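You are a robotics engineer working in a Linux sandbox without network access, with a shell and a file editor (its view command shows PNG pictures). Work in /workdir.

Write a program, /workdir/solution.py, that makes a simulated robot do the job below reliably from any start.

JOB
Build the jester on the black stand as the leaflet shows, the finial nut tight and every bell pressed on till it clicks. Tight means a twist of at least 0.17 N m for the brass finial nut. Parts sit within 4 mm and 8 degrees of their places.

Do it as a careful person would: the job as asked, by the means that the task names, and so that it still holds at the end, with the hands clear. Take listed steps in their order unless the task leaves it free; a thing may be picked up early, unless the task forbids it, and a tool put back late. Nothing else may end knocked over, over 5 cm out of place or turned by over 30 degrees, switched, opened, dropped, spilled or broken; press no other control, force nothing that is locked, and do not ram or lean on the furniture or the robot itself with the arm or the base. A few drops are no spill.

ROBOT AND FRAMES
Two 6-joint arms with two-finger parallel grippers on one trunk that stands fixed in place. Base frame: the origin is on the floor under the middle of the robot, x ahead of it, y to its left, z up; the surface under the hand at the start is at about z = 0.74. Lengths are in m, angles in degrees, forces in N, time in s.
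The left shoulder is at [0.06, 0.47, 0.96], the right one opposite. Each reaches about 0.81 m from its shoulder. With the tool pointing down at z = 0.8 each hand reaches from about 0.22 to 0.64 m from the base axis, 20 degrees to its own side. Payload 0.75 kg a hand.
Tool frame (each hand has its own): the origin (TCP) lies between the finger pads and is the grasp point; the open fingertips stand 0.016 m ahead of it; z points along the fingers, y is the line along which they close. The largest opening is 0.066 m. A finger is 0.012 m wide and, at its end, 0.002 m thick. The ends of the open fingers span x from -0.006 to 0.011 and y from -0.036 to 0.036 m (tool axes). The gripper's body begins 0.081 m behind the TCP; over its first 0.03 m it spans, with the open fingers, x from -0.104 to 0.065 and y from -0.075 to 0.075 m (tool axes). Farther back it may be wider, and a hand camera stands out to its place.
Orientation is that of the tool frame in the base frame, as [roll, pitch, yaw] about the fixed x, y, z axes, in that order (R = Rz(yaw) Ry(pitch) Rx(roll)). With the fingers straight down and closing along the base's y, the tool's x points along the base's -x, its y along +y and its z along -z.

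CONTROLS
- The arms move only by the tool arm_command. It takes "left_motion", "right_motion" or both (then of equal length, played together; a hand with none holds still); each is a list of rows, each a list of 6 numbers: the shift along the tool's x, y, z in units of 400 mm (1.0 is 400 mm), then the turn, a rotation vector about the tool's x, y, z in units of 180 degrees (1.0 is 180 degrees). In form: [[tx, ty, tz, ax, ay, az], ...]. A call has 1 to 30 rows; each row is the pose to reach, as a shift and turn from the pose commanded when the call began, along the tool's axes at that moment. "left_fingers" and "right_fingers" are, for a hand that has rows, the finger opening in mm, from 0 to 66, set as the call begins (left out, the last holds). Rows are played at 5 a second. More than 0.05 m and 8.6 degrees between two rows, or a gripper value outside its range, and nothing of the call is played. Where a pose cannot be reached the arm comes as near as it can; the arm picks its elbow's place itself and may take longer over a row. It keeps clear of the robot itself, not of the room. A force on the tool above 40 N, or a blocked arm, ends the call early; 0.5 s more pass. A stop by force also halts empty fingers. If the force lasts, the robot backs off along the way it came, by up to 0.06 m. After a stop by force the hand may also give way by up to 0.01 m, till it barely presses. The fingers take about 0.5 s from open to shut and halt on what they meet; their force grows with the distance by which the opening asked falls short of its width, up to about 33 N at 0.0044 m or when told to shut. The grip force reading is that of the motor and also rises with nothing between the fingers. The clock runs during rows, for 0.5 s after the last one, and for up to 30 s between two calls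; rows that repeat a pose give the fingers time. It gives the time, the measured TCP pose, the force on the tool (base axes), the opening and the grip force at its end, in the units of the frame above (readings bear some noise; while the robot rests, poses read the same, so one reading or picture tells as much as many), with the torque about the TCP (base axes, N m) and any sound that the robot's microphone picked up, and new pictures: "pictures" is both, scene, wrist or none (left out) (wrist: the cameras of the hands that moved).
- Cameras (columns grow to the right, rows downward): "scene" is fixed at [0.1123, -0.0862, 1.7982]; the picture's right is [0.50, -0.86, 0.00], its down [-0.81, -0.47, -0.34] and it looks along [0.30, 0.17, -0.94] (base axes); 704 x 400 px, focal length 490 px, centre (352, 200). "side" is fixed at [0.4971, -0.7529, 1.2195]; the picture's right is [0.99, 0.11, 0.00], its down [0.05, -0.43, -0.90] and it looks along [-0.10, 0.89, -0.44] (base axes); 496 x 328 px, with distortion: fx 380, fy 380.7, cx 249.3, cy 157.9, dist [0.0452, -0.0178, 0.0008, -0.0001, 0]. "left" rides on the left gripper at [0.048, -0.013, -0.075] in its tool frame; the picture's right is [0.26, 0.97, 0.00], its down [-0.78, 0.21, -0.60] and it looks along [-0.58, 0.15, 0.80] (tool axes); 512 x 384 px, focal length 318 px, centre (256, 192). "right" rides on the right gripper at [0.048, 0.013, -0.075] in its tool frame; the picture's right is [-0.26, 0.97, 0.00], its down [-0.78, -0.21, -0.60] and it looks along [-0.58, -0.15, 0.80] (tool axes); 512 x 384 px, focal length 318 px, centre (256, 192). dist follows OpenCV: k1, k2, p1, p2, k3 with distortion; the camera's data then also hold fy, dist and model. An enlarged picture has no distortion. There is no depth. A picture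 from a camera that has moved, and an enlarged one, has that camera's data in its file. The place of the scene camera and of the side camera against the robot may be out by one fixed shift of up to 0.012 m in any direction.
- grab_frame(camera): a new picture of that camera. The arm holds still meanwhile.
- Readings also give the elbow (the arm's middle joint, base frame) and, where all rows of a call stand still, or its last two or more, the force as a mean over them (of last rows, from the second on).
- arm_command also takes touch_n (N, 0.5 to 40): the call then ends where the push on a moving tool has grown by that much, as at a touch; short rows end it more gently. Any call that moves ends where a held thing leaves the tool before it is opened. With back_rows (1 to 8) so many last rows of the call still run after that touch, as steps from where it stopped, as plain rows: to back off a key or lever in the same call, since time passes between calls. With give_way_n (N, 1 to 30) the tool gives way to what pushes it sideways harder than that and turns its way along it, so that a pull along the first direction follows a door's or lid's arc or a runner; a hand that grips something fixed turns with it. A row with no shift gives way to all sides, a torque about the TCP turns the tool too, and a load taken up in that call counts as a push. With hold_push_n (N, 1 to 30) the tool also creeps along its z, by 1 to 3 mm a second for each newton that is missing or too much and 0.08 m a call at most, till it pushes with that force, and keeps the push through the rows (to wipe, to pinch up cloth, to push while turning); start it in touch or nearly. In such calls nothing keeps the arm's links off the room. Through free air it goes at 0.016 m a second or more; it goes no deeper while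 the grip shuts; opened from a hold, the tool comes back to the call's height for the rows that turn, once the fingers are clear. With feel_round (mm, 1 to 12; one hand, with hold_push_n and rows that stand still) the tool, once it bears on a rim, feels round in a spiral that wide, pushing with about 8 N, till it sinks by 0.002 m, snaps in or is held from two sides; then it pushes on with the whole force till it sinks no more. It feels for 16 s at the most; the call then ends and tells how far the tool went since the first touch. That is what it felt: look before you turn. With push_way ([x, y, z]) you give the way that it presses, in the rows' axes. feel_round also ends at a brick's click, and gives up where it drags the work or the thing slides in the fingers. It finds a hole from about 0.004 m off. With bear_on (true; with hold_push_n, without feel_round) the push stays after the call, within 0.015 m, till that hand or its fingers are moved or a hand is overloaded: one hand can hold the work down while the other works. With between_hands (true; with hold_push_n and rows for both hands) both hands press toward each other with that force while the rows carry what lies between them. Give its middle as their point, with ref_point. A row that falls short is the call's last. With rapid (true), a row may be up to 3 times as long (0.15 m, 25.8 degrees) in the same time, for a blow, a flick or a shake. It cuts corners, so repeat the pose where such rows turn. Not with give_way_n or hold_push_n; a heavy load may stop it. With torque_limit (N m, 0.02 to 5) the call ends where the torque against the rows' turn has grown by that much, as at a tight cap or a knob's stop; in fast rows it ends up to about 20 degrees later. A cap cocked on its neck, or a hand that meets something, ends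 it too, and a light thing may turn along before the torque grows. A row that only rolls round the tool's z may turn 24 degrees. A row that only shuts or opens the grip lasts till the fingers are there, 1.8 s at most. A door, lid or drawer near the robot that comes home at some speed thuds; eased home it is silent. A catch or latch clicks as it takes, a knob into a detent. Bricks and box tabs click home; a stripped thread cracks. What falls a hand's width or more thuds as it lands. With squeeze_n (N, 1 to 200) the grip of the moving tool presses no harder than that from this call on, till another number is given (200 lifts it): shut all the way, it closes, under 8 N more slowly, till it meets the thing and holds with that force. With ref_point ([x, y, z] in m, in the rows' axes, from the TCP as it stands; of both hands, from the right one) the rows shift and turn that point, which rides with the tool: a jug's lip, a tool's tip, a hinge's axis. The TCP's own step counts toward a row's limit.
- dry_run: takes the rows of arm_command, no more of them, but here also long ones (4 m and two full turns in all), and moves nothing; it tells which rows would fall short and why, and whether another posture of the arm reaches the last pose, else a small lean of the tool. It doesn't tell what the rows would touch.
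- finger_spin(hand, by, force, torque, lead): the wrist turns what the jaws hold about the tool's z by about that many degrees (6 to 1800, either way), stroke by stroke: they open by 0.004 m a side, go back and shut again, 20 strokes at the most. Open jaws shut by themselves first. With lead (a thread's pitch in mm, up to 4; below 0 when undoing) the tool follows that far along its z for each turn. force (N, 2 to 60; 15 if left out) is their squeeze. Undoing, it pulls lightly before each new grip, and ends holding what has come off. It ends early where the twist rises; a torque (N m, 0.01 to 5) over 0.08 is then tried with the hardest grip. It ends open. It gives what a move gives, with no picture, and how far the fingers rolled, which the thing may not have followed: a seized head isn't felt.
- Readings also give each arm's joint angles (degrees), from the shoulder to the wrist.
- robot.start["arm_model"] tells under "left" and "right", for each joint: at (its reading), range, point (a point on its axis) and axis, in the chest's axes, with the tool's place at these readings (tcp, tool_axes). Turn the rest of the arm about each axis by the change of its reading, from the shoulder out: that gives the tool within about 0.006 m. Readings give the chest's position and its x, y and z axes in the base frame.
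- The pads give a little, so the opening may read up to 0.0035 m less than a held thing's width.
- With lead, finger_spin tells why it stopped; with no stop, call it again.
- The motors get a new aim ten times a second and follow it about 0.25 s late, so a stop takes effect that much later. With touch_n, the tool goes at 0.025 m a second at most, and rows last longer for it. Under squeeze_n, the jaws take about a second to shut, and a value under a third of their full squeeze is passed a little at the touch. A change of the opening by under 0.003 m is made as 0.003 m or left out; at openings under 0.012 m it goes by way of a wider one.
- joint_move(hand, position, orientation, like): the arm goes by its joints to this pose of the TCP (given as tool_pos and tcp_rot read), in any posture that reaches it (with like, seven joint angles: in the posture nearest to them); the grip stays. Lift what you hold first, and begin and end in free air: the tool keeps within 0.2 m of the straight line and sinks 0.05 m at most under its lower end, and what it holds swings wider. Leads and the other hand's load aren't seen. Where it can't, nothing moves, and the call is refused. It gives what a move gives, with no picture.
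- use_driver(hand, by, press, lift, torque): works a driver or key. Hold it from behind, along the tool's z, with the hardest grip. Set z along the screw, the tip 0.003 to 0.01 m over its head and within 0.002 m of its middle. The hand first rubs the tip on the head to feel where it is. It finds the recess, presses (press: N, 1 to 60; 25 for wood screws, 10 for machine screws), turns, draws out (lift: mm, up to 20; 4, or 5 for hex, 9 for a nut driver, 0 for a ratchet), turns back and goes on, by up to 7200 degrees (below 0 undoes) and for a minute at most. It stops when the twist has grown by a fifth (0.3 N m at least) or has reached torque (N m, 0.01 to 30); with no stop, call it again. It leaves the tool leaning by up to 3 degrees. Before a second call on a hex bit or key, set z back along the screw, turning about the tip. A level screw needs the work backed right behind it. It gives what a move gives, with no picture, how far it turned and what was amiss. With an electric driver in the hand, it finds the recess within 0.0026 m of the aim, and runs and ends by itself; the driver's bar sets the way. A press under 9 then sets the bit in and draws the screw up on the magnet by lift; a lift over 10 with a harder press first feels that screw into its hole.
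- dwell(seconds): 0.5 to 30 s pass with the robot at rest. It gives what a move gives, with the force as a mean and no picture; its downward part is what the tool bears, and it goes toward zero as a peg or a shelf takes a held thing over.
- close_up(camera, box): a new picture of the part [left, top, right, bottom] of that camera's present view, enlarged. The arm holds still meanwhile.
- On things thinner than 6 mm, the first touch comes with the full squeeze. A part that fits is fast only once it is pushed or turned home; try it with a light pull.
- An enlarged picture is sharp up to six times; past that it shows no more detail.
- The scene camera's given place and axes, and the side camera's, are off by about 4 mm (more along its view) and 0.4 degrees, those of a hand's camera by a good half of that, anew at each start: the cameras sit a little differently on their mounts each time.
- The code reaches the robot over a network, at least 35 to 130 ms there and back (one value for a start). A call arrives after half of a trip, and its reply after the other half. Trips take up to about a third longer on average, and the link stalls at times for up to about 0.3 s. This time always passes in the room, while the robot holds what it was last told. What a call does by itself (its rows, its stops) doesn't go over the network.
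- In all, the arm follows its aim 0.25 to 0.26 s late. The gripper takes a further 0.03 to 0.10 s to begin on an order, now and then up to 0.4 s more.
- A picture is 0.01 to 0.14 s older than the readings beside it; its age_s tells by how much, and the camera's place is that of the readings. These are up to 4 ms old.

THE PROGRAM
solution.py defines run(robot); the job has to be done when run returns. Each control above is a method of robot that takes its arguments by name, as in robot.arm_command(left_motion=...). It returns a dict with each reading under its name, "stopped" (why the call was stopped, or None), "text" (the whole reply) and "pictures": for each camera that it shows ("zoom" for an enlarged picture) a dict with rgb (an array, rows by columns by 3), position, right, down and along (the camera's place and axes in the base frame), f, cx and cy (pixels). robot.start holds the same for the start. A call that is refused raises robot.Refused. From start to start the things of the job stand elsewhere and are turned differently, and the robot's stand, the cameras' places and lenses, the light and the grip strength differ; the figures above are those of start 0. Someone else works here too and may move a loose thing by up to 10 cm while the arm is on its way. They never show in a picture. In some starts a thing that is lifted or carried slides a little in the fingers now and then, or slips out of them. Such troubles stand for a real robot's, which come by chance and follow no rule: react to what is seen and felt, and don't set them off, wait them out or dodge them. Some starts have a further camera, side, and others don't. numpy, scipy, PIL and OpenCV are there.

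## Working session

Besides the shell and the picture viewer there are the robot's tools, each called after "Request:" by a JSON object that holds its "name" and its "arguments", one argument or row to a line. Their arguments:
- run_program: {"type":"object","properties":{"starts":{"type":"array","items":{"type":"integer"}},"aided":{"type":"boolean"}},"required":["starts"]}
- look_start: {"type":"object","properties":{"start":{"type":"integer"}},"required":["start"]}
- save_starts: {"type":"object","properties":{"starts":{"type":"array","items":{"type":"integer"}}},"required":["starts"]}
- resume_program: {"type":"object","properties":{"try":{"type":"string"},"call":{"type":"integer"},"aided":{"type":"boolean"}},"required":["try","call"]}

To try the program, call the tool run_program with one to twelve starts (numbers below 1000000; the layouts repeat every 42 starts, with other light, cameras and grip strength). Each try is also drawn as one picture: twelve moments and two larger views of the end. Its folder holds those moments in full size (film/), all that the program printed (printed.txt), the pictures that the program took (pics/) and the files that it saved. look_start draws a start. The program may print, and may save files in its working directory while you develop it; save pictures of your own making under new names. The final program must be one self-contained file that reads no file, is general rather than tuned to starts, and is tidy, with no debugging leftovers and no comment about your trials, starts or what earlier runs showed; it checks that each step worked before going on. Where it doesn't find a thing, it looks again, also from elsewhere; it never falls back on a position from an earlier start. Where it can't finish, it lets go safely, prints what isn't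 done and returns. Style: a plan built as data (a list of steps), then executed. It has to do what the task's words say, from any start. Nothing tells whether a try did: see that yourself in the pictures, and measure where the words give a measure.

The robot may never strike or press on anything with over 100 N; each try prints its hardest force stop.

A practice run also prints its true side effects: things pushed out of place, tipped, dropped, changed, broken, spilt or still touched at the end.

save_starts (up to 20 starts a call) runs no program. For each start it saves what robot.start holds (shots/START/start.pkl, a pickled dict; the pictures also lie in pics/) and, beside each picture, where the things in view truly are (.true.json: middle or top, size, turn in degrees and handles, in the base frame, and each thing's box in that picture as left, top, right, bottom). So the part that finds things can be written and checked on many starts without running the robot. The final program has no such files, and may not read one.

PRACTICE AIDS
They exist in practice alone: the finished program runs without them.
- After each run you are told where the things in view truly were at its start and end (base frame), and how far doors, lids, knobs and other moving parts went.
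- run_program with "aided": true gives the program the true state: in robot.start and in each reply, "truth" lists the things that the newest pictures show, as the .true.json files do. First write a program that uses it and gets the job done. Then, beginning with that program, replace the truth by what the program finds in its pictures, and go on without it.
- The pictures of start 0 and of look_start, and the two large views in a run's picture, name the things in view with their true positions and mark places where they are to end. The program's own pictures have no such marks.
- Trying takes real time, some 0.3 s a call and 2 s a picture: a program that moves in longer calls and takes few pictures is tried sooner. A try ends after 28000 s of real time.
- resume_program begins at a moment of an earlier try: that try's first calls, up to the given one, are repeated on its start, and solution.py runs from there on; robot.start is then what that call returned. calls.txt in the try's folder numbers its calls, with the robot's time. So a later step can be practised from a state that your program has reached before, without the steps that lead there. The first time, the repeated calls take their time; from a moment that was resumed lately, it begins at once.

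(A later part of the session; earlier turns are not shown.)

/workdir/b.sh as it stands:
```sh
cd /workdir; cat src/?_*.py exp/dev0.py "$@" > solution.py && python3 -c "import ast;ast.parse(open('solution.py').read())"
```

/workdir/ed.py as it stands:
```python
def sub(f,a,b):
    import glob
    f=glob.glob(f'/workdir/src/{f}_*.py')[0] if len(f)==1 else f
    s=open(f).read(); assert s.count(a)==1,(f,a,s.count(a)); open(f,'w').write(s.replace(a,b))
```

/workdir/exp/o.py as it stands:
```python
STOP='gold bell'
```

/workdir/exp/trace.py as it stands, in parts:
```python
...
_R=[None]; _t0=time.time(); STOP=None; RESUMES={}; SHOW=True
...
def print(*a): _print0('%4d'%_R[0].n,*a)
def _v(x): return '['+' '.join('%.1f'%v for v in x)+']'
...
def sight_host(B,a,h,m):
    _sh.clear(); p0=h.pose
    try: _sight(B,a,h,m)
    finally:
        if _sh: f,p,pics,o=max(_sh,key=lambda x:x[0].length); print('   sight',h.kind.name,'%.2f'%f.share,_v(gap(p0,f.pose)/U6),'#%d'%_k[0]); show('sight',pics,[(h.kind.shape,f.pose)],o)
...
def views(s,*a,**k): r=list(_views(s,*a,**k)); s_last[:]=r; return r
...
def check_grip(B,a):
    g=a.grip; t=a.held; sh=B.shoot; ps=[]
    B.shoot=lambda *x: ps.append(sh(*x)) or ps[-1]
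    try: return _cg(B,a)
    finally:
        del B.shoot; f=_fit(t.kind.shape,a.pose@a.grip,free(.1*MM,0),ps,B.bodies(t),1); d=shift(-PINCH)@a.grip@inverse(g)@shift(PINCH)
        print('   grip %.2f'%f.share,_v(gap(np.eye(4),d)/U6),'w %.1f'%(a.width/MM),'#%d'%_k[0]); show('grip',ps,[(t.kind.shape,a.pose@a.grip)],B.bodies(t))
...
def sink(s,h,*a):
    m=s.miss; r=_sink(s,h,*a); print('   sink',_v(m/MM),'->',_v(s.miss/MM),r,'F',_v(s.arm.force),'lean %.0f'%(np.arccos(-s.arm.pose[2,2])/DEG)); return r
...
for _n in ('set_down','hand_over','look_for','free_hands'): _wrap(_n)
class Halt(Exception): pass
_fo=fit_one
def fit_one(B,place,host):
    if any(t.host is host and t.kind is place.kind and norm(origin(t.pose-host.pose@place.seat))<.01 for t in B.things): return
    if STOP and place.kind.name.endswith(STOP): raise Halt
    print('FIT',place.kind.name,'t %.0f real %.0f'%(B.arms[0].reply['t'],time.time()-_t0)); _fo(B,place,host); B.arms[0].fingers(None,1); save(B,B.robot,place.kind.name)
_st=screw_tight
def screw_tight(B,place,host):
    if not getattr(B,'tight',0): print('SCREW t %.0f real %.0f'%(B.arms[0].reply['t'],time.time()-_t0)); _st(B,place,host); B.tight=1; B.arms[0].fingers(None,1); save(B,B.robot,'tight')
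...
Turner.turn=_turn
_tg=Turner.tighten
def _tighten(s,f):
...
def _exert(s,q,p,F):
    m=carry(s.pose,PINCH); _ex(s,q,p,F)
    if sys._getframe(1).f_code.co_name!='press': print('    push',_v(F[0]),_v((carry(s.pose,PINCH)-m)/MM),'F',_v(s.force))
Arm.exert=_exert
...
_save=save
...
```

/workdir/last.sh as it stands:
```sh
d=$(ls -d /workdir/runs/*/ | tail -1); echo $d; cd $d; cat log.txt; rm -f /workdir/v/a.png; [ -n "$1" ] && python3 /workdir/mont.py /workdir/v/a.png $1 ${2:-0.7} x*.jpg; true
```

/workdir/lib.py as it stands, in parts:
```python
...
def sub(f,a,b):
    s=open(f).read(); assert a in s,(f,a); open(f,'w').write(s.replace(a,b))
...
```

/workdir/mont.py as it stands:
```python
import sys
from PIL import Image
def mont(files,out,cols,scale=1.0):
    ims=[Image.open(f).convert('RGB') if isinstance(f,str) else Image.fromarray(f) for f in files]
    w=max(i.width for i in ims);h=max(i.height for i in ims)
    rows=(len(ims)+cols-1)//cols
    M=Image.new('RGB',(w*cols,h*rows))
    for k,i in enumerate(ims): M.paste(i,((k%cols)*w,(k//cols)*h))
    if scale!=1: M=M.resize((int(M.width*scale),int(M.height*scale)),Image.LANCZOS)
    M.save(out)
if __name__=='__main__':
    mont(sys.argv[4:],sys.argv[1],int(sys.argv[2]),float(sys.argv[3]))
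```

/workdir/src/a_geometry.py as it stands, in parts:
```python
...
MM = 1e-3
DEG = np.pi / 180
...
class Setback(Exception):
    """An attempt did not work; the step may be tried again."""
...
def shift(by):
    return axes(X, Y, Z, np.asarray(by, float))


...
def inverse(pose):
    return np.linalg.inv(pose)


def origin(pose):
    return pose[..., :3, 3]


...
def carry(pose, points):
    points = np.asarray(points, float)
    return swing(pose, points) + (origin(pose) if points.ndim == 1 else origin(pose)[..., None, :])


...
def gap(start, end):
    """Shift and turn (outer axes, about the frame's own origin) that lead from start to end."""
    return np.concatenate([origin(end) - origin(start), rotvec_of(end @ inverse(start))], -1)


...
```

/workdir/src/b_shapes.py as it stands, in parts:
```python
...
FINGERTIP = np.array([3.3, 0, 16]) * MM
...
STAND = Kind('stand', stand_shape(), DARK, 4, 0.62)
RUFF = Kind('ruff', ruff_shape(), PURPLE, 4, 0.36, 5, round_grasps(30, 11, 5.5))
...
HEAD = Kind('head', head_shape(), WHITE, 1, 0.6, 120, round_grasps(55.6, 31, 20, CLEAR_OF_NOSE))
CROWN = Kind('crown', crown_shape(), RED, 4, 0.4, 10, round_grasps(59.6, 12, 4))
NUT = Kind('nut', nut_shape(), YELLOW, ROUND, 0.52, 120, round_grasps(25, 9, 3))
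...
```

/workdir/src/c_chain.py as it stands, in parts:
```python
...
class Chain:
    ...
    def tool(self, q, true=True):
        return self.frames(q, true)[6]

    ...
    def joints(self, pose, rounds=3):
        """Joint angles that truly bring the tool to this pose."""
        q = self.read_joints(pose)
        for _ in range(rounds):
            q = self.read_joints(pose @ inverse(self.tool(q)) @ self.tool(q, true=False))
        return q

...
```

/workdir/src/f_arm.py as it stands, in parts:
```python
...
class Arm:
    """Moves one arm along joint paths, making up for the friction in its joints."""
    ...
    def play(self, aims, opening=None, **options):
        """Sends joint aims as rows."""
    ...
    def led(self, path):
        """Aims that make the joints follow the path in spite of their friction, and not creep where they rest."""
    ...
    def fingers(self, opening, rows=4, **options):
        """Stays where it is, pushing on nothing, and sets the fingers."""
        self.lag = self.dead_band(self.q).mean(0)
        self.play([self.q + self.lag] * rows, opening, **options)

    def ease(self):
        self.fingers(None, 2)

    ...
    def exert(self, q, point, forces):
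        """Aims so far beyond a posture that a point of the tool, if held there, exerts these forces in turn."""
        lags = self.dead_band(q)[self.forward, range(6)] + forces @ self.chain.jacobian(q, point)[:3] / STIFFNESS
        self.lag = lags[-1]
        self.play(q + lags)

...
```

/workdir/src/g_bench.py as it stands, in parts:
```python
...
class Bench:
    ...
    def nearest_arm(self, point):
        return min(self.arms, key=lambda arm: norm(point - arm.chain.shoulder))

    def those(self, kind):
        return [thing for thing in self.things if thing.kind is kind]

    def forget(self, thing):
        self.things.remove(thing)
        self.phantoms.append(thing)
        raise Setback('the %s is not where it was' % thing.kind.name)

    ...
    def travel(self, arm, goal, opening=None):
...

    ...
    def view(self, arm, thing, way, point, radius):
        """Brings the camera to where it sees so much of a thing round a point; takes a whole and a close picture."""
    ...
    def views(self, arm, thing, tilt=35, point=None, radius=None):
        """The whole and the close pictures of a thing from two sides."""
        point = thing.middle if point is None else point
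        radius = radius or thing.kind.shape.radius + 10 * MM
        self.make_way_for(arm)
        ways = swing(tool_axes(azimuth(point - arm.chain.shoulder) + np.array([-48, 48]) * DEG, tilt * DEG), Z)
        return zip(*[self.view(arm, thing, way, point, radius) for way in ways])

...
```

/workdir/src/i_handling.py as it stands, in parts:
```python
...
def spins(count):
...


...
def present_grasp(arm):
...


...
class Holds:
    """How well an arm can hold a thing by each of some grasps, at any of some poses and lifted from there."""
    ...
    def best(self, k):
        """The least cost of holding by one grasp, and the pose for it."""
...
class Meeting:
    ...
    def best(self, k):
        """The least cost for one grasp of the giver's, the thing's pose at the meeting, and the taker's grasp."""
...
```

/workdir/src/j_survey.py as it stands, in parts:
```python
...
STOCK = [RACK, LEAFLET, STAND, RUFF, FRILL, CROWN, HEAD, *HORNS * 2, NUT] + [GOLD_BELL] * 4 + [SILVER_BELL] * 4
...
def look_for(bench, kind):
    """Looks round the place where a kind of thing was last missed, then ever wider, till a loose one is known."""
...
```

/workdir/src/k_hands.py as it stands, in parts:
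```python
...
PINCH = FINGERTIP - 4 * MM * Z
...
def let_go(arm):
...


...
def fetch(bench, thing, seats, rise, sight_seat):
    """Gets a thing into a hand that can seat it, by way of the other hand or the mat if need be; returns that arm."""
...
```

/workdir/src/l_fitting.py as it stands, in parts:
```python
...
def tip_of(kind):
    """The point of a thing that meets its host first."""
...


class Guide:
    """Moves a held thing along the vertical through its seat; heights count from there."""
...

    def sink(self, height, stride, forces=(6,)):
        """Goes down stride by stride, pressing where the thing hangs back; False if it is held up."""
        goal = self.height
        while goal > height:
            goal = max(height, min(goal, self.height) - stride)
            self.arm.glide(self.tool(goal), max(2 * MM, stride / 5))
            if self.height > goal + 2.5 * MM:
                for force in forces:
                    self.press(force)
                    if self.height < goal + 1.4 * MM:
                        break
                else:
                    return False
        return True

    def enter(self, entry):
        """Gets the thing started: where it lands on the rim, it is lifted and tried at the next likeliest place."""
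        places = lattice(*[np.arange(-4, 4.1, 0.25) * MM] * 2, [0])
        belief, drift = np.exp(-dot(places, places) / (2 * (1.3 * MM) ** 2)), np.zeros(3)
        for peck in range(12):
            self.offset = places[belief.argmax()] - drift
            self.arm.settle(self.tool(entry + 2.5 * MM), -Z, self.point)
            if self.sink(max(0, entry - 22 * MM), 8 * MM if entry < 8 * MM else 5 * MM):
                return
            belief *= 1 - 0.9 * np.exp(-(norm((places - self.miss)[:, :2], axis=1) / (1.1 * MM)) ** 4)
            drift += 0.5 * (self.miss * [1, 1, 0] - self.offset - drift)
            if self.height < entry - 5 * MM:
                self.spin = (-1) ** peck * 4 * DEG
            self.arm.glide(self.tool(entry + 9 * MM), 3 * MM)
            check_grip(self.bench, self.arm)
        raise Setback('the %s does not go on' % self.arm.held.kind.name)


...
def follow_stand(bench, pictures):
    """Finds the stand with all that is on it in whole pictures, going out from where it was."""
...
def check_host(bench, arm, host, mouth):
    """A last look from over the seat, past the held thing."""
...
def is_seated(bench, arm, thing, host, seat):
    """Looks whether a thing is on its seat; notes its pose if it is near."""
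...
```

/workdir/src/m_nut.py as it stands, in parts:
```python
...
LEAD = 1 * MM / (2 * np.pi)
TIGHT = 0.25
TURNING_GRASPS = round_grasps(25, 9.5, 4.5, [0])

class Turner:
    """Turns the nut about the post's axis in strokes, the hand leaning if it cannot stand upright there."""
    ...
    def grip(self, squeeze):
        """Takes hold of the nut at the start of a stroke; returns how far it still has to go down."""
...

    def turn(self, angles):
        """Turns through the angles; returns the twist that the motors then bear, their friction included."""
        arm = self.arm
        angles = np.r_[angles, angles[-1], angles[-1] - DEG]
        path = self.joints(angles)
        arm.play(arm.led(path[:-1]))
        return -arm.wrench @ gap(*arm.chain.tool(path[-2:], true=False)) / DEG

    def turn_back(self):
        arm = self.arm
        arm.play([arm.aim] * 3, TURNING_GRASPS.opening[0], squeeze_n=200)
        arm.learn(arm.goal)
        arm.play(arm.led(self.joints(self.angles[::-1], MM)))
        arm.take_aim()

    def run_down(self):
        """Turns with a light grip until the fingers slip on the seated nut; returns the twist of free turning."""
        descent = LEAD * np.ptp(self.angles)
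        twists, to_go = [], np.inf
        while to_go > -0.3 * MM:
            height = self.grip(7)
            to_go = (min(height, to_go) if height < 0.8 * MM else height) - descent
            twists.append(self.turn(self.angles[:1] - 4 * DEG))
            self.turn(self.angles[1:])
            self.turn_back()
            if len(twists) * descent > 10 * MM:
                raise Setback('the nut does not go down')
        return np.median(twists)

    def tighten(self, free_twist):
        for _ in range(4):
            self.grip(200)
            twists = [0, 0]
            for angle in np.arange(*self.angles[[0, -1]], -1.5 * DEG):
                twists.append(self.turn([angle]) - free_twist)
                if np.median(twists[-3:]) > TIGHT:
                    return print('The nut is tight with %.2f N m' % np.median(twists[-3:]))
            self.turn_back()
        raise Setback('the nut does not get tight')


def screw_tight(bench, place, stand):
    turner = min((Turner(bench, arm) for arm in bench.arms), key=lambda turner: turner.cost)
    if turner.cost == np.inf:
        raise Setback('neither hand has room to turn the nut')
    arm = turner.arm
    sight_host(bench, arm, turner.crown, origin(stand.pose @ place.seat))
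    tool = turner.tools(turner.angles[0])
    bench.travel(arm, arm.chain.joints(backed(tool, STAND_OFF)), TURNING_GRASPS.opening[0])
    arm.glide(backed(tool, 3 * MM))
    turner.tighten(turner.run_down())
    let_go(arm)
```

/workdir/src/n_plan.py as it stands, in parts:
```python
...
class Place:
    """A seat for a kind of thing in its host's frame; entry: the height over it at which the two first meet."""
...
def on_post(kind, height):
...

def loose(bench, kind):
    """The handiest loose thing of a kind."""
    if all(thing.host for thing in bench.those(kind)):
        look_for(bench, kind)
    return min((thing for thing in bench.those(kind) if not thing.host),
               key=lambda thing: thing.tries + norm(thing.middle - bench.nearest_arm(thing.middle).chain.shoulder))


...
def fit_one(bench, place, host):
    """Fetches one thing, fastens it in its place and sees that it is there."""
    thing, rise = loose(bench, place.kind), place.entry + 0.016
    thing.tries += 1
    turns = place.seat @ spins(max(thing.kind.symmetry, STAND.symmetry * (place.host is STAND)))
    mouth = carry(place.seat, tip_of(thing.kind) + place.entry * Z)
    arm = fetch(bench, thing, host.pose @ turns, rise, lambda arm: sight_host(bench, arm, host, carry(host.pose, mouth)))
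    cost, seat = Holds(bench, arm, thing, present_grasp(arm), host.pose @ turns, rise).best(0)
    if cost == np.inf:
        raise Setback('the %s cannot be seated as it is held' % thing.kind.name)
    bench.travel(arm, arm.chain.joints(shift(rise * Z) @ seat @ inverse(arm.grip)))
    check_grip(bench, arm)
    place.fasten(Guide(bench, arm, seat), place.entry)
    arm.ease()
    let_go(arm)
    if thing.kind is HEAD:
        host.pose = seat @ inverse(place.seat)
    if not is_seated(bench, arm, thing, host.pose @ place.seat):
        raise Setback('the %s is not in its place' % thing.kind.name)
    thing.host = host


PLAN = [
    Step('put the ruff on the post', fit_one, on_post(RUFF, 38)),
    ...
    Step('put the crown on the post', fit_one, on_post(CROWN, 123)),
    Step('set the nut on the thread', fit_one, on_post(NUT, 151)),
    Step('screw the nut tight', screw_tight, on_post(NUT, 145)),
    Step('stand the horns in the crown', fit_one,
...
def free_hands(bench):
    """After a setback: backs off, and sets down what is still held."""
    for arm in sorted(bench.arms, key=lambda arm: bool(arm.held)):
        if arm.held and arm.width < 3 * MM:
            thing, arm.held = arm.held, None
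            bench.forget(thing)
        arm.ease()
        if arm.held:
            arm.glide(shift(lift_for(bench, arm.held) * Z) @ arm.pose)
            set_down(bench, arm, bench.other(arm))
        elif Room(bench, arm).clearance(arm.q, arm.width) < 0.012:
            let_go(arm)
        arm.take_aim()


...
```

```bash
cd /workdir && python3 - <<'EOF'
from ed import sub
sub('m','''TIGHT = 0.25
''','''TIGHT, AMPLY_TIGHT = 0.19, 0.25
''')
sub('m','''    def turn(self, angles):
        """Turns through the angles; returns the twist that the motors then bear, their friction included."""
        arm = self.arm
        angles = np.r_[angles, angles[-1], angles[-1] - DEG]
        path = self.joints(angles)
        arm.play(arm.led(path[:-1]))
        return -arm.wrench @ gap(*arm.chain.tool(path[-2:], true=False)) / DEG
''','''    def twist(self, angle):
        """The twist that the motors bear, their friction included."""
        return -self.arm.wrench @ gap(*self.arm.chain.tool(self.joints(angle - np.array([0, DEG])), true=False)) / DEG

    def turn(self, angles):
        self.arm.play(self.arm.led(self.joints(np.r_[angles, angles[-1]])))
        return self.twist(angles[-1])

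    def wrench(self, angle):
        """Turns on to an angle, bearing down so that the stand does not turn along."""
        q = self.joints(angle)
        self.arm.forward = (self.joints(angle - DEG, -0.2 * MM) > q).astype(int)
        self.arm.exert(q, PINCH, np.outer([-6] * 2, Z))
        return self.twist(angle)
''')
sub('m','''        for _ in range(4):
            self.grip(200)
            twists = [0, 0]
            for angle in np.arange(*self.angles[[0, -1]], -1.5 * DEG):
                twists.append(self.turn([angle]) - free_twist)
                if np.median(twists[-3:]) > TIGHT:
                    return print('The nut is tight with %.2f N m' % np.median(twists[-3:]))
            self.turn_back()
''','''        """Turns with the hardest grip until the twist is ample or the fingers slip."""
        for _ in range(4):
            self.grip(200)
            twists, reached = [0, 0], 0
            for angle in np.arange(*self.angles[[0, 6]], -1.5 * DEG):
                twists.append(self.wrench(angle) - free_twist)
                reached = max(reached, np.median(twists[-3:]) * (self.angles[0] - angle > 15 * DEG))
                if reached > AMPLY_TIGHT:
                    break
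            self.arm.ease()
            if reached > TIGHT:
                return print('The nut is tight with %.2f N m' % reached)
            self.turn_back(self.angles[:7])
''')
sub('m','''    def turn_back(self):
''','''    def turn_back(self, angles):
''')
sub('m','''self.joints(self.angles[::-1], MM)''','''self.joints(angles[::-1], MM)''')
sub('m','''            self.turn_back()
''','''            self.turn_back(self.angles)
''')
sub('m','''def screw_tight(bench, place, stand):''','''def screw_tight(bench, place, crown):''')
sub('m','''    sight_host(bench, arm, turner.crown, origin(stand.pose @ place.seat))
''','''    sight_host(bench, arm, crown, origin(place.seat))
''')
sub('m','''    let_go(arm)
''','''    let_go(arm)
    follow_stand(bench, next(bench.views(arm, bench.those(RUFF)[0])))
''')
sub('g','''        return zip(*[self.view(arm, thing, way, point, radius) for way in ways])''','''        return tuple(zip(*[self.view(arm, thing, way, point, radius) for way in ways]))''')
sub('m','next(bench.views(arm, bench.those(RUFF)[0]))','bench.views(arm, bench.those(RUFF)[0])[0]')

s=open('src/n_plan.py').read()
a=s.index('def loose('); b=s.index('PLAN = [')
s=s[:a]+'''def loose(bench, kind, place):
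    """A loose thing of a kind: the one that is at the place already, or else the handiest."""
    if len(bench.those(kind)) < STOCK.count(kind):
        look_for(bench, kind)
    return min((thing for thing in bench.those(kind) if not thing.host), key=lambda thing: (
        norm(origin(thing.pose) - place) > 0.015,
        thing.tries + norm(thing.middle - bench.nearest_arm(thing.middle).chain.shoulder)))


def measure_stand(bench):
    """Finds out how the square post is turned."""
    stand = loose(bench, STAND, origin(bench.mat))
    try:
        sight_host(bench, bench.nearest_arm(stand.middle), stand, 0.14 * Z)
    except Setback:
        bench.forget(stand)


def bring(bench, thing, place, host):
    """Brings a thing over its place; returns the guide for the way down."""
    rise, mouth = place.entry + 0.016, carry(place.seat, tip_of(thing.kind) + place.entry * Z)
    turns = place.seat @ spins(max(thing.kind.symmetry, STAND.symmetry * (place.host is STAND)))
    arm = fetch(bench, thing, host.pose @ turns, rise, lambda arm: sight_host(bench, arm, host, mouth))
    cost, seat = Holds(bench, arm, thing, present_grasp(arm), host.pose @ turns, rise).best(0)
    if cost == np.inf:
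        raise Setback('the %s cannot be seated as it is held' % thing.kind.name)
    bench.travel(arm, arm.chain.joints(shift(rise * Z) @ seat @ inverse(arm.grip)))
    check_grip(bench, arm)
    seat = inverse(host.pose) @ seat
    check_host(bench, arm, host, mouth)
    return Guide(bench, arm, host.pose @ seat)


def fit_one(bench, place, host):
    """Fetches one thing, fastens it in its place and makes sure that it is there."""
    thing = loose(bench, place.kind, origin(host.pose @ place.seat))
    thing.tries += 1
    guide = bring(bench, thing, place, host)
    place.fasten(guide, place.entry)
    guide.arm.ease()
    let_go(guide.arm)
    if thing.kind is HEAD:
        host.pose = guide.seat @ inverse(place.seat)
    thing.pose = host.pose @ place.seat
    if place.fasten is not click_on and not is_seated(bench, guide.arm, thing, host, place.seat):
        raise Setback('the %s is not in its place' % thing.kind.name)
    thing.host = host


'''+s[b:]
s=s.replace('''fit_one, on_post(NUT, 151)),''','''fit_one, [Place(NUT, CROWN, shift(28 * MM * Z), 5 * MM)]),''')
s=s.replace('''screw_tight, on_post(NUT, 145)),''','''screw_tight, [Place(NUT, CROWN, shift(22 * MM * Z), 6 * MM)]),''')
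s=s.replace('''        if arm.held and arm.width < 3 * MM:
            thing, arm.held = arm.held, None
            bench.forget(thing)
        arm.ease()
''','''        arm.fingers(0 if arm.held else None)
        if arm.held and arm.width < 3 * MM:
            thing, arm.held = arm.held, None
            bench.forget(thing)
''')
open('src/n_plan.py','w').write(s)
sub('exp/trace.py','''_tg=Turner.tighten''','''_tw0=Turner.wrench
def _wr(s,a): r=_tw0(s,a); _tw.append(r); return r
Turner.wrench=_wr
_tg=Turner.tighten''')
sub('exp/trace.py',"""co_name!='press': print""","""co_name not in ('press','wrench'): print""")
EOF
cat exp/dev0.py; echo "STOP=None" > exp/o.py; sh b.sh exp/trace.py exp/o.py; cat lib.py | head -60
```

```text
import pickle,builtins,time,os,traceback
from PIL import Image
np.set_printoptions(linewidth=200,suppress=True,precision=2)
_lf=open('log.txt','w')
def print(*a): builtins.print(*a,file=_lf,flush=True)
def fmt(T): return np.r_[origin(T)/MM,Rotation.from_matrix(T[:3,:3]).as_euler('xyz',degrees=True)]
U6=np.array([MM]*3+[DEG]*3)
class Spy:
    def __init__(s,r): s.r=r; s.n=0; s.start=r.start; s.Refused=r.Refused
    def __getattr__(s,k):
        def f(**a):
            s.n+=1; o=getattr(s.r,k)(**a)
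            for l in o['text'].split('\n'):
                if re.search('heard|sound|click|thud|crack|stopped|left the|slip',l,re.I): print('   >>',s.n,l[:200])
            return o
        return f
_k=[0]
def show(name,pics,bodies,others=()):
    ims=[]
    for pic in pics:
        im=np.clip(pic.rgb,0,255).astype(np.uint8).copy()
        for i,(sh,po) in enumerate(bodies):
            e=Edges(pic,sh,po,list(others)+[b for j,b in enumerate(bodies) if j!=i],1.2*MM)
            b,m=e.pulls(np.zeros(len(e.uv)),0.25*MM)
            for (u,v),w in zip(e.uv,b): cv2.circle(im,(int(u*16),int(v*16)),14,(0,255,0) if w>.3 else (255,0,255),-1,cv2.LINE_AA,4)
        cv2.putText(im,f'{_k[0]} {name}',(4,18),0,.6,(255,255,0),2); ims.append(cv2.resize(im,(512,384)))
    Image.fromarray(np.hstack(ims)).save(f'x{_k[0]:03d}_{name.split()[0]}.jpg',quality=90); _k[0]+=1
class _P(pickle.Pickler):
    def persistent_id(s,o):
        if isinstance(o,Spy): return 'robot'
        if isinstance(o,(Kind,Shape,type)):
            for k,v in globals().items():
                if v is o: return k
def save(obj,robot,name):
    with open(f'ck_{robot.n:04d}.pkl','wb') as f: _P(f).dump((obj,robot.start,robot.n))
    print('CHECKPOINT',robot.n,name)
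def restore(robot):
    import glob
    t=robot.start['t']
    for f in sorted(glob.glob('/workdir/runs/*/ck_*.pkl'),key=os.path.getmtime,reverse=True):
        if RESUME in f:
            class U(pickle.Unpickler):
                def persistent_load(s,k): return robot if k=='robot' else globals()[k]
            obj,robot.start,robot.n=U(open(f,'rb')).load(); return obj
import glob,pickle,sys,time,os
for _f in sorted(glob.glob('/workdir/src/?_*.py')): exec(compile(open(_f).read(),_f,'exec'))
from mont import mont
from plot import panel
from PIL import Image
np.set_printoptions(linewidth=200,suppress=True,precision=2)
def load(f): return pickle.load(open(f,'rb'))
def readpose(r,h): return frame(Rotation.from_euler('xyz',r[h+'_tcp_rot'],degrees=True).as_rotvec(),r[h+'_tool_pos'])
def overlay(pic,bodies,others=(),scale=1,gain=1.):
    im=np.clip(pic.rgb*gain,0,255).astype(np.uint8).copy()
    if scale!=1: im=cv2.resize(im,None,fx=scale,fy=scale,interpolation=cv2.INTER_CUBIC)
    for i,(sh,po) in enumerate(bodies):
        e=Edges(pic,sh,po,list(others)+[b for j,b in enumerate(bodies) if j!=i],1.2*MM)
        b,m=e.pulls(np.zeros(len(e.uv)),0.25*MM)
        for (u,v),w in zip(e.uv,b):
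            cv2.circle(im,(int(((u+.5)*scale-.5)*16),int(((v+.5)*scale-.5)*16)),14,(0,255,0) if w>.3 else (255,0,255),-1,cv2.LINE_AA,4)
    return im
def fmt(T): return np.r_[origin(T)/MM,Rotation.from_matrix(T[:3,:3]).as_euler('xyz',degrees=True)]
def sub(f,a,b):
    s=open(f).read(); assert a in s,(f,a); open(f,'w').write(s.replace(a,b))
class Dummy: pass
def ck(f):
    robot=Dummy()
    class U(pickle.Unpickler):
        def persistent_load(s,k): return robot if k=='robot' else globals()[k]
    obj,robot.start,robot.n=U(open(glob.glob(f)[0],'rb')).load(); return obj
def survey_data(n):
    B,out,ds=ck(f'/workdir/runs/017_start{n}/ck_*'); pics=[]
    for side,q,q2,d in out:
        a=B.arms[side=='right']; a.q=q; B.other(a).q=q2
        p=Picture(d,a.pose@a.chain.lens,a.gain); p.hands=a.bodies()[:2]+B.other(a).bodies(); pics.append(p)
    return B,pics
STARTS=[0,1,2,4,7,9,10,12,14,16,17]
def view_data(n):
    B,out=ck(sorted(glob.glob(f'/workdir/runs/018_start{n}/ck_*'))[-1]); res=[]
    for i,g,ps in out:
        for p in ps: p.rgb=(p.data['rgb']*g).astype(np.float32)
        res.append((B.things[i],ps[:2],ps[2:]))
    return B,res
VS=[1,2,7,9,12,16,19]
import json
def run_pics(B,run,lo,hi):
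    out=[]
    for f in sorted(glob.glob(f'/workdir/runs/{run}/pics/*_*.png')):
        b=os.path.basename(f)[:-4]; k,side=int(b.split('_')[0]),b.split('_')[1]
        if lo<=k<=hi and side in ('left','right'):
            d=json.load(open(f[:-4]+'.json')); d['rgb']=np.array(Image.open(f).convert('RGB')); a=B.arms[side=='right']
            q=a.chain.read_joints(stated_pose(d)@inverse(a.chain.mount)); p=Picture(d,a.chain.predict(q)[0],a.gain); p.hands=a.bodies(q,.066)[:2]+B.other(a).bodies(); p.k=k; out.append(p)
    return out
def pic_file(run,call):
    L=[l.split() for l in open(f'/workdir/runs/{run}/calls.txt')]; ks=[int(l[0]) for l in L if l[3] in('grab_frame','close_up')]
    fs=sorted(glob.glob(f'/workdir/runs/{run}/pics/*.png'),key=lambda f:int(os.path.basename(f).split('_')[0]))
    return fs[ks.index(call)-len(ks)]
def pic_at(B,a,run,call):
    f=pic_file(run,call); d=json.load(open(f[:-4]+'.json')); d['rgb']=np.array(Image.open(f).convert('RGB'))
    a.q=a.chain.read_joints(stated_pose(d)@inverse(a.chain.mount)); p=Picture(d,a.pose@a.chain.lens,a.gain); p.hands=a.bodies()[:2]; return p
```

```bash
cd /workdir && python3 - <<'EOF'
from ed import sub
sub('exp/trace.py',"if any(t.host is host and t.kind","if any(t.host and t.kind")
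sub('l',"8 * MM if entry < 8 * MM else 5 * MM):","8 * MM if entry < 8 * MM else 5 * MM, (6, 11)):")
sub('l',"def sink(self, height, stride, forces=(6,)):","def sink(self, height, stride, forces):")
sub('exp/trace.py',"""class Halt(Exception): pass""","""class Halt(Exception): pass
MAXSET=99; _fh=free_hands; _ns=[0]
def free_hands(B):
    _ns[0]+=1
    if _ns[0]>MAXSET: raise Halt
    _fh(B)""")
EOF
echo "MAXSET=1" > exp/o.py; sh b.sh exp/trace.py exp/o.py
```

```text
(no output)
```

Request:
{"name": "resume_program", "arguments": {
  "try": "025_start7",
  "call": 1006,
  "aided": true
}}

```text
start 7: the program ran to its end; ended at 2253 s after 159 calls; force stops 0; side effects: js horn1 is still touched; picture: runs/027_start7/film.png
truly, at the start (base frame, m): black jester stand middle [0.456, 0.098, 0.827], turned -46.0 degrees; purple ruff middle [0.506, 0.313, 0.757], turned -46.0 degrees; yellow frill middle [0.426, 0.488, 0.755], turned -81.0 degrees; masked jester head middle [0.359, 0.325, 0.777], turned -46.0 degrees; harlequin crown middle [0.368, 0.234, 0.76], turned -71.0 degrees; red horn middle [0.522, -0.068, 0.796], turned -1.0 degrees; green horn middle [0.576, -0.039, 0.756], turned -52.0 degrees; red horn middle [0.592, 0.028, 0.753], turned 68.0 degrees; green horn middle [0.573, -0.163, 0.756], turned -48.0 degrees; brass finial nut middle [0.332, 0.491, 0.762], turned 100.0 degrees; silver bell middle [0.496, -0.357, 0.749], turned 91.0 degrees; gold bell middle [0.416, -0.217, 0.759], turned -69.0 degrees; silver bell middle [0.308, -0.072, 0.76], turned 3.0 degrees; gold bell middle [0.337, -0.023, 0.759], turned -89.0 degrees; silver bell middle [0.298, -0.153, 0.76], turned 83.0 degrees; gold bell middle [0.313,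 0.063, 0.759], turned 103.0 degrees
truly, at the end (base frame, m): black jester stand middle [0.45, 0.102, 0.827], turned -49.0 degrees; purple ruff middle [0.45, 0.102, 0.795], turned -138.0 degrees; yellow frill middle [0.45, 0.102, 0.809], turned 131.0 degrees; masked jester head middle [0.45, 0.102, 0.844], turned -49.0 degrees; harlequin crown middle [0.45, 0.102, 0.883], turned -140.0 degrees; red horn middle [0.477, 0.071, 0.917], turned -49.0 degrees; green horn middle [0.334, -0.124, 0.785], turned -120.0 degrees; red horn middle [0.592, 0.029, 0.752], turned 67.0 degrees; green horn middle [0.573, -0.163, 0.756], turned -48.0 degrees; brass finial nut middle [0.45, 0.102, 0.907], turned 47.0 degrees; silver bell middle [0.393, 0.105, 0.802], turned 148.0 degrees; gold bell middle [0.416, -0.217, 0.759], turned -69.0 degrees; silver bell middle [0.453, 0.159, 0.802], turned 29.0 degrees; gold bell middle [0.337, -0.023, 0.759], turned -89.0 degrees; silver bell middle [0.507, 0.099, 0.802], turned 69.0 degrees; gold bell middle [0.313, 0.063, 0.759], turned 103.0 degrees
```

```bash
cd /workdir && sh last.sh 4 0.5 | cut -c1-170 | head -150
```

```text
/workdir/runs/027_start7/
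   0 RESUME /workdir/runs/025_start7/ck_1006.pkl 0.0
1006 Done: put the ruff on the post
1006 Done: press the silver bells on the ruff
1006 Done: put the frill on the post
1006 Done: put the head on the post
1006 Done: put the crown on the post
1006 Done: set the nut on the thread
1006 Done: screw the nut tight
1006 FIT red horn t 1940 real 0
1016    inspect red horn 0.61 [525.0 -66.6 796.2] moved 2.4 tilt 2 #0
1024    follow_host crown 0.26 [0.1 -0.1 -0.3 0.1 0.3 -3.9] #1
1024    sight crown 0.54 [-0.0 -0.1 0.1 0.1 0.3 -3.9] #2
1024   take right red horn cost 0.5 w 14/24 lean 44 tilt 38 [15.6 0.1 34.3]
1029    close_on red horn 0.57 [0.2 -0.1 -0.1 0.2 -0.5 -0.3] #3
1035    shut w 14.4 [0.3 0.0 0.1]
1038    grip 0.52 [0.1 -0.0 2.5 -5.3 -1.1 0.0] w 14.0 #4
1041    grip 0.57 [-0.0 -0.0 0.0 -0.3 0.2 -0.2] w 14.0 #5
1042    check_host crown 0.65 [-0.1 0.2 -0.2 0.0 -0.0 -0.0] #6
1050    sink [0.2 -0.1 21.4] -> [-0.0 -1.1 -0.1] True F [-0.9 -2.4 2.6] lean 39
1050    sink [-0.0 -1.1 -0.1] -> [-0.0 -1.1 -0.1] True F [-0.9 -2.4 2.6] lean 39
1051     press 6 [1.1 -0.8 -0.4] F [4.7 7.7 14.5]
1052     press 12 [0.8 -1.0 -0.5] F [3.0 2.8 16.7]
1064    follow_host crown 0.24 [0.3 -0.1 -0.5 0.2 0.2 -0.6] #7
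1064    is_seated red horn 0.50 [-0.2 -0.3 0.9 1.0 0.6 2.2] #8
1065 CHECKPOINT 1065 red horn
1065 FIT green horn t 2048 real 90
1073    inspect green horn 0.55 [576.4 -160.6 756.0] moved 4.6 tilt 90 #9
1073   take right green horn cost 0.9 w 17/27 lean 21 tilt 1 [0.2 -0.1 9.8]
1078    close_on green horn 0.50 [0.1 -0.2 -0.1 -0.3 -0.5 -0.1] #10
1085 Setback: the fingers do not get round the green horn
1085   free_hands
1091 FIT green horn t 2092 real 131
1100    inspect green horn 0.60 [578.6 -36.9 755.9] moved 1.6 tilt 90 #11
1100   take right green horn cost 1.1 w 17/22 lean 32 tilt 1 [2.4 1.9 18.1]
1106    close_on green horn 0.44 [0.2 0.7 0.2 0.7 -0.3 0.4] #12
1115    shut w 16.9 [1.0 -0.0 -0.4]
1118    grip 0.32 [-0.4 0.3 -0.4 0.2 1.1 -1.7] w 16.2 #13
1118   set_down
1136    inspect green horn 0.62 [336.7 -120.7 756.4] moved 1.4 tilt 90 #14
1147    follow_host crown 0.21 [0.2 -0.8 -0.2 -0.2 -0.1 0.1] #15
1147    sight crown 0.49 [-0.1 -0.3 0.8 -0.2 -0.1 0.1] #16
1147   take right green horn cost 0.5 w 16/26 lean 8 tilt 2 [5.3 -0.6 23.4]
1154    close_on green horn 0.64 [0.1 -0.2 -0.1 -0.2 -0.2 -0.1] #17
1162    shut w 16.2 [-0.7 0.0 -1.7]
1165    grip 0.66 [0.4 0.5 -0.3 0.3 0.7 0.5] w 16.2 #18
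1165   hand_over
1165 Setback: the green horn cannot be passed on as it is held
1165 END real 241
```

View /workdir/v/a.png

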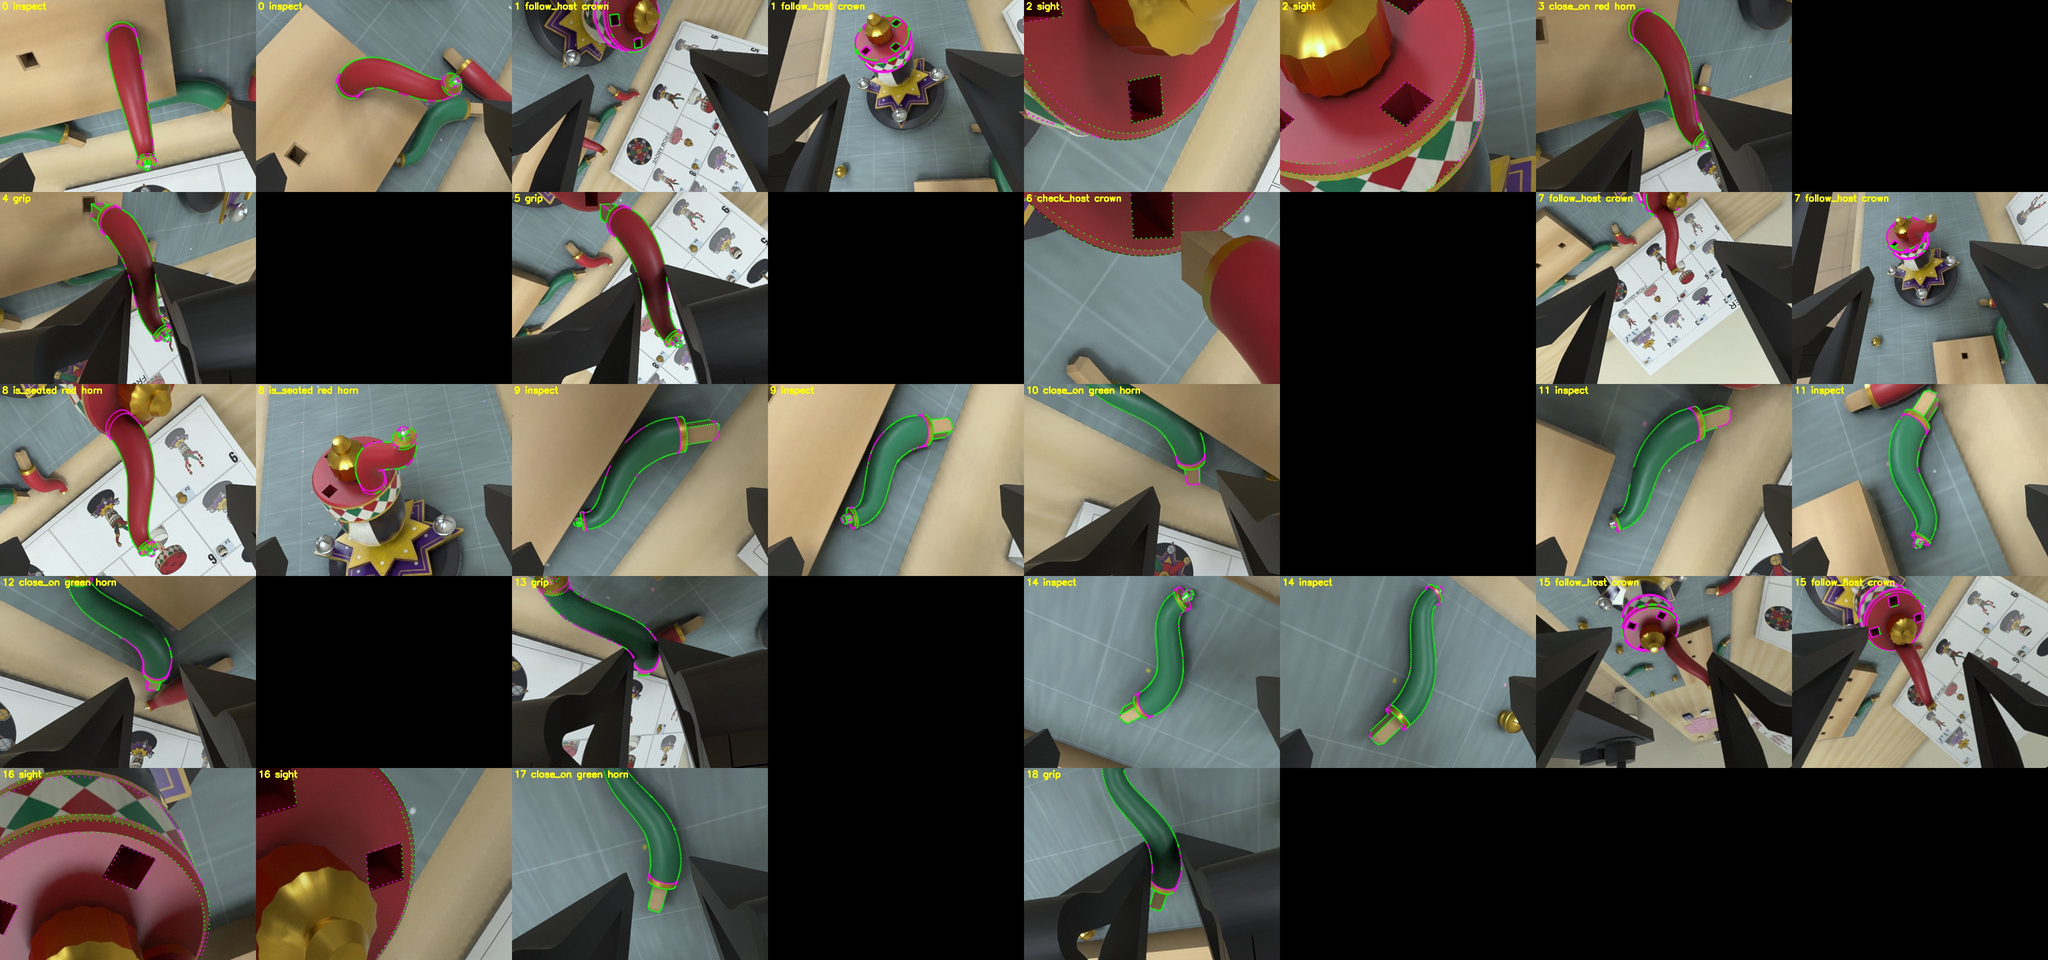

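```bash
cd /workdir && sed -n 1,200p runs/027_start7/calls.txt | awk '$1>=1076 && $1<=1090' | cut -c1-260; tail -3 runs/027_start7/calls.txt | cut -c1-200; cat src/c_chain.py
```

```text
1163 2252.3 s arm_command
1164 2253.2 s arm_command
1165 2253.3 s close_up


# ---------------------------------------------------------------- kinematics

JOINT_AXES = np.array([Z, Y, Y, X, Y, X])
TOOL_AXES = axes(-Z, Y, X, np.zeros(3))
JOINT_LIMITS = np.array([[-170, -95, 22, -165, 14, -168], [170, 67, 170, 165, 121, 168]]) * DEG


class Chain:
    """An arm's geometry: as its motors read it, and as it truly is once calibrated."""

    def __init__(self, model, chest, mount):
        points = np.array(model['point'])
        self.shoulder = points[1] + chest
        self.upper, self.fore = norm(points[3] - points[1]), norm(points[5] - points[3])
        self.hand = norm(model['tcp'] - points[5])
        rise = points[3] - points[1]
        self.crook = np.arctan2(dot(np.cross(Z, rise), model['axis'][1]), rise[2]) - model['at'][1] * DEG
        self.links = np.array([shift(self.shoulder), np.eye(4),
                               shift(carry(turn(Y, self.crook), self.upper * Z)) @ turn(Y, -np.pi / 2),
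                               shift(self.fore * X), np.eye(4), np.eye(4)])
        self.last_link = shift(self.hand * X) @ TOOL_AXES
        self.mount = self.true_mount = mount
        self.assume(np.zeros((7, 6)))
        doubt = np.tile([1 * MM] * 3 + [0.15 * DEG] * 3, (7, 1))
        doubt[:6, 3:] += JOINT_AXES * np.array([[1], [1], [1], [3], [3], [4]]) * DEG
        doubt[0] = [15 * MM, 15 * MM, 5 * MM, 0.5 * DEG, 0.5 * DEG, 1.5 * DEG]
        doubt[6] = [2.5 * MM] * 3 + [0.25 * DEG] * 3
        self.doubt = doubt.ravel()
        self.covariance = np.diag(self.doubt ** 2)

    def assume(self, errors):
        """Takes these shifts and turns of the six links and of the camera for the true ones."""
        flaws = frame(errors[:, 3:], errors[:, :3])
        self.errors, self.true_links, self.lens = errors, self.links @ flaws[:6], self.true_mount @ flaws[6]

    def fix_camera(self, mount):
        self.true_mount = mount
        self.doubt[-6:] = [0.4 * MM] * 3 + [0.1 * DEG] * 3
        self.assume(np.r_[self.errors[:6], np.zeros((1, 6))])

    def frames(self, q, true=True):
        """The frame before each joint, then the tool's."""
        out, pose = [], np.eye(4)
        turns = frame(q[..., None] * JOINT_AXES)
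        for k, link in enumerate(self.true_links if true else self.links):
            out.append(pose @ link)
            pose = out[k] @ turns[..., k, :, :]
        return out + [pose @ self.last_link]

    def tool(self, q, true=True):
        return self.frames(q, true)[6]

    def jacobian(self, q, point=(0, 0, 0)):
        """Shift and turn, for each joint, of a point that rides with the tool."""
        frames = self.frames(q)
        ways = np.array([swing(f, axis) for f, axis in zip(frames, JOINT_AXES)])
        arms = carry(frames[6], point) - origin(np.array(frames[:6]))
        return np.vstack([np.cross(ways, arms).T, ways.T])

    def read_joints(self, pose):
        """Joint angles at which the motors read this tool pose; elbow up and wrist bent down."""
        wrist = origin(pose) - self.hand * pose[..., :3, 2] - self.shoulder
        far = norm(wrist, axis=-1)
        bend = np.arccos(np.clip((far ** 2 - self.upper ** 2 - self.fore ** 2) / (2 * self.upper * self.fore), -1, 1))
        lean = np.arccos(wrist[..., 2] / far) - np.arctan2(self.fore * np.sin(bend),
                                                           self.upper + self.fore * np.cos(bend))
        waist = azimuth(wrist)
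        r = turn(Y, np.pi / 2 - lean - bend) @ turn(Z, -waist) @ pose @ TOOL_AXES.T
        return np.stack([waist, lean - self.crook, bend + self.crook, np.arctan2(r[..., 1, 0], -r[..., 2, 0]),
                         np.arccos(np.clip(r[..., 0, 0], -1, 1)), np.arctan2(r[..., 0, 1], r[..., 0, 2])], -1)

    def joints(self, pose, rounds=3):
        """Joint angles that truly bring the tool to this pose."""
        q = self.read_joints(pose)
        for _ in range(rounds):
            q = self.read_joints(pose @ inverse(self.tool(q)) @ self.tool(q, true=False))
        return q

    def predict(self, q):
        """The camera's true pose, and how it depends on the errors."""
        frames = self.frames(q)
        camera = frames[6] @ self.lens
        blocks = []
        for f in frames[:6] + [camera]:
            ways = np.broadcast_to(swing(f, np.eye(3)), camera[..., :3, :3].shape)
            blocks.append(np.block([[ways, 0 * ways], [np.cross(ways, origin(camera - f)[..., None, :]), ways]]))
        return camera, np.concatenate(blocks, -2).swapaxes(-1, -2)

    def calibrate(self, sightings):
        """Fits the errors to (joint angles, camera pose seen, its covariance); returns each one's misfit."""
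        q, seen, covariances = map(np.array, zip(*sightings))
        weights = np.linalg.inv(covariances + READING_NOISE)
        for wariness in (0, 0, 0.05, 0.05):
            cameras, slopes = self.predict(q)
            offs = gap(cameras, seen)
            misfits = np.einsum('ni,nij,nj->n', offs, weights, offs)
            weighted = slopes.swapaxes(1, 2) @ weights / (1 + wariness * misfits)[:, None, None]
            self.covariance = np.linalg.inv(np.diag(self.doubt ** -2.) + (weighted @ slopes).sum(0))
            pull = np.einsum('nij,nj->i', weighted, offs) - self.errors.ravel() / self.doubt ** 2
            self.assume(self.errors + (self.covariance @ pull).reshape(7, 6))
        return misfits


READING_NOISE = spread(0.25 * MM, 0.05)


def leeway(q):
    """How far the nearest joint is from its limit."""
    return np.minimum(q - JOINT_LIMITS[0], JOINT_LIMITS[1] - q).min(-1)


def strain(q):
    """How awkward a posture is; infinite where the arm cannot take it."""
    cost = (42 * DEG / q[..., 2]) ** 5 + (q[..., 3] / 1.6) ** 2 + (q[..., 5] / 2.8) ** 2 + np.exp(-leeway(q) / (12 * DEG))
    return np.where(leeway(q) > 0, cost, np.inf)
```

```bash
cd /workdir && ls runs/027_start7 | head -50; grep -n "^107[6-9]\|^108" runs/027_start7/calls.txt; python3 - <<'EOF'
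from ed import sub
sub('exp/trace.py',"""class Halt(Exception): pass""","""_af=open('arms.txt','w'); _note=Arm.note
def note(s,r):
    _note(s,r)
    if _R[0] and hasattr(s,'aim'): _af.write('%d %s q %s tip %s F %s w %.1f\\n'%(_R[0].n,s.side[0],'['+' '.join('%.2f'%v for v in s.q/DEG)+']',_v(carry(s.pose,FINGERTIP)/MM),_v(s.force),s.width/MM)); _af.flush()
Arm.note=note
_play=Arm.play
def play(s,*a,**k):
    _play(s,*a,**k); _af.write('      %s goal-q %s tipgoal %s\\n'%(sys._getframe(1).f_code.co_name,'['+' '.join('%.2f'%v for v in (s.goal-s.q)/DEG)+']',_v(carry(s.chain.tool(s.goal),FINGERTIP)/MM)))
Arm.play=play
class Halt(Exception): pass""")
sub('exp/trace.py',"""    if _ns[0]>MAXSET: raise Halt""","""    _save(B,B.robot,'setback')
    if _ns[0]>MAXSET: raise Halt""")
EOF
echo "MAXSET=1" > exp/o.py; sh b.sh exp/trace.py exp/o.py
```

```text
calls.txt
ck_1065.pkl
ck_1065.pkl.t
film
film.png
log.txt
pics
printed.txt
solution.py
x000_inspect.jpg
x001_follow_host.jpg
x002_sight.jpg
x003_close_on.jpg
x004_grip.jpg
x005_grip.jpg
x006_check_host.jpg
x007_follow_host.jpg
x008_is_seated.jpg
x009_inspect.jpg
x010_close_on.jpg
x011_inspect.jpg
x012_close_on.jpg
x013_grip.jpg
x014_inspect.jpg
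x015_follow_host.jpg
x016_sight.jpg
x017_close_on.jpg
x018_grip.jpg
108:108 216.6 s arm_command
1076:1076 2074.6 s joint_move
1077:1077 2074.7 s grab_frame
1078:1078 2074.7 s close_up
1079:1079 2076.8 s arm_command
1080:1080 2079.2 s arm_command
1081:1081 2081.7 s arm_command
1082:1082 2084.3 s arm_command
1083:1083 2086.8 s arm_command
1084:1084 2089.4 s arm_command
1085:1085 2090.4 s arm_command
1086:1086 2091.7 s arm_command
1087:1087 2092.5 s joint_move
1088:1088 2093.9 s arm_command
1089:1089 2095.3 s arm_command
```

Request:
{"name": "resume_program", "arguments": {
  "try": "027_start7",
  "call": 1065,
  "aided": true
}}

```text
start 7: the program ran to its end; ended at 2453 s after 206 calls; force stops 0; side effects: none; picture: runs/028_start7/film.png
truly, at the start (base frame, m): black jester stand middle [0.456, 0.098, 0.827], turned -46.0 degrees; purple ruff middle [0.506, 0.313, 0.757], turned -46.0 degrees; yellow frill middle [0.426, 0.488, 0.755], turned -81.0 degrees; masked jester head middle [0.359, 0.325, 0.777], turned -46.0 degrees; harlequin crown middle [0.368, 0.234, 0.76], turned -71.0 degrees; red horn middle [0.522, -0.068, 0.796], turned -1.0 degrees; green horn middle [0.576, -0.039, 0.756], turned -52.0 degrees; red horn middle [0.592, 0.028, 0.753], turned 68.0 degrees; green horn middle [0.573, -0.163, 0.756], turned -48.0 degrees; brass finial nut middle [0.332, 0.491, 0.762], turned 100.0 degrees; silver bell middle [0.496, -0.357, 0.749], turned 91.0 degrees; gold bell middle [0.416, -0.217, 0.759], turned -69.0 degrees; silver bell middle [0.308, -0.072, 0.76], turned 3.0 degrees; gold bell middle [0.337, -0.023, 0.759], turned -89.0 degrees; silver bell middle [0.298, -0.153, 0.76], turned 83.0 degrees; gold bell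 middle [0.313, 0.063, 0.759], turned 103.0 degrees
truly, at the end (base frame, m): black jester stand middle [0.45, 0.102, 0.827], turned -49.0 degrees; purple ruff middle [0.45, 0.102, 0.795], turned -138.0 degrees; yellow frill middle [0.45, 0.102, 0.809], turned 131.0 degrees; masked jester head middle [0.45, 0.102, 0.844], turned -49.0 degrees; harlequin crown middle [0.45, 0.102, 0.883], turned -140.0 degrees; red horn middle [0.477, 0.071, 0.917], turned -49.0 degrees; green horn middle [0.419, 0.075, 0.917], turned -140.0 degrees; red horn middle [0.592, 0.029, 0.752], turned 67.0 degrees; green horn middle [0.481, 0.128, 0.917], turned 40.0 degrees; brass finial nut middle [0.45, 0.102, 0.907], turned 47.0 degrees; silver bell middle [0.393, 0.105, 0.802], turned 148.0 degrees; gold bell middle [0.416, -0.217, 0.759], turned -69.0 degrees; silver bell middle [0.453, 0.159, 0.802], turned 29.0 degrees; gold bell middle [0.337, -0.023, 0.759], turned -89.0 degrees; silver bell middle [0.507, 0.099, 0.802], turned 69.0 degrees; gold bell middle [0.313, 0.063, 0.759], turned 103.0 degrees
```

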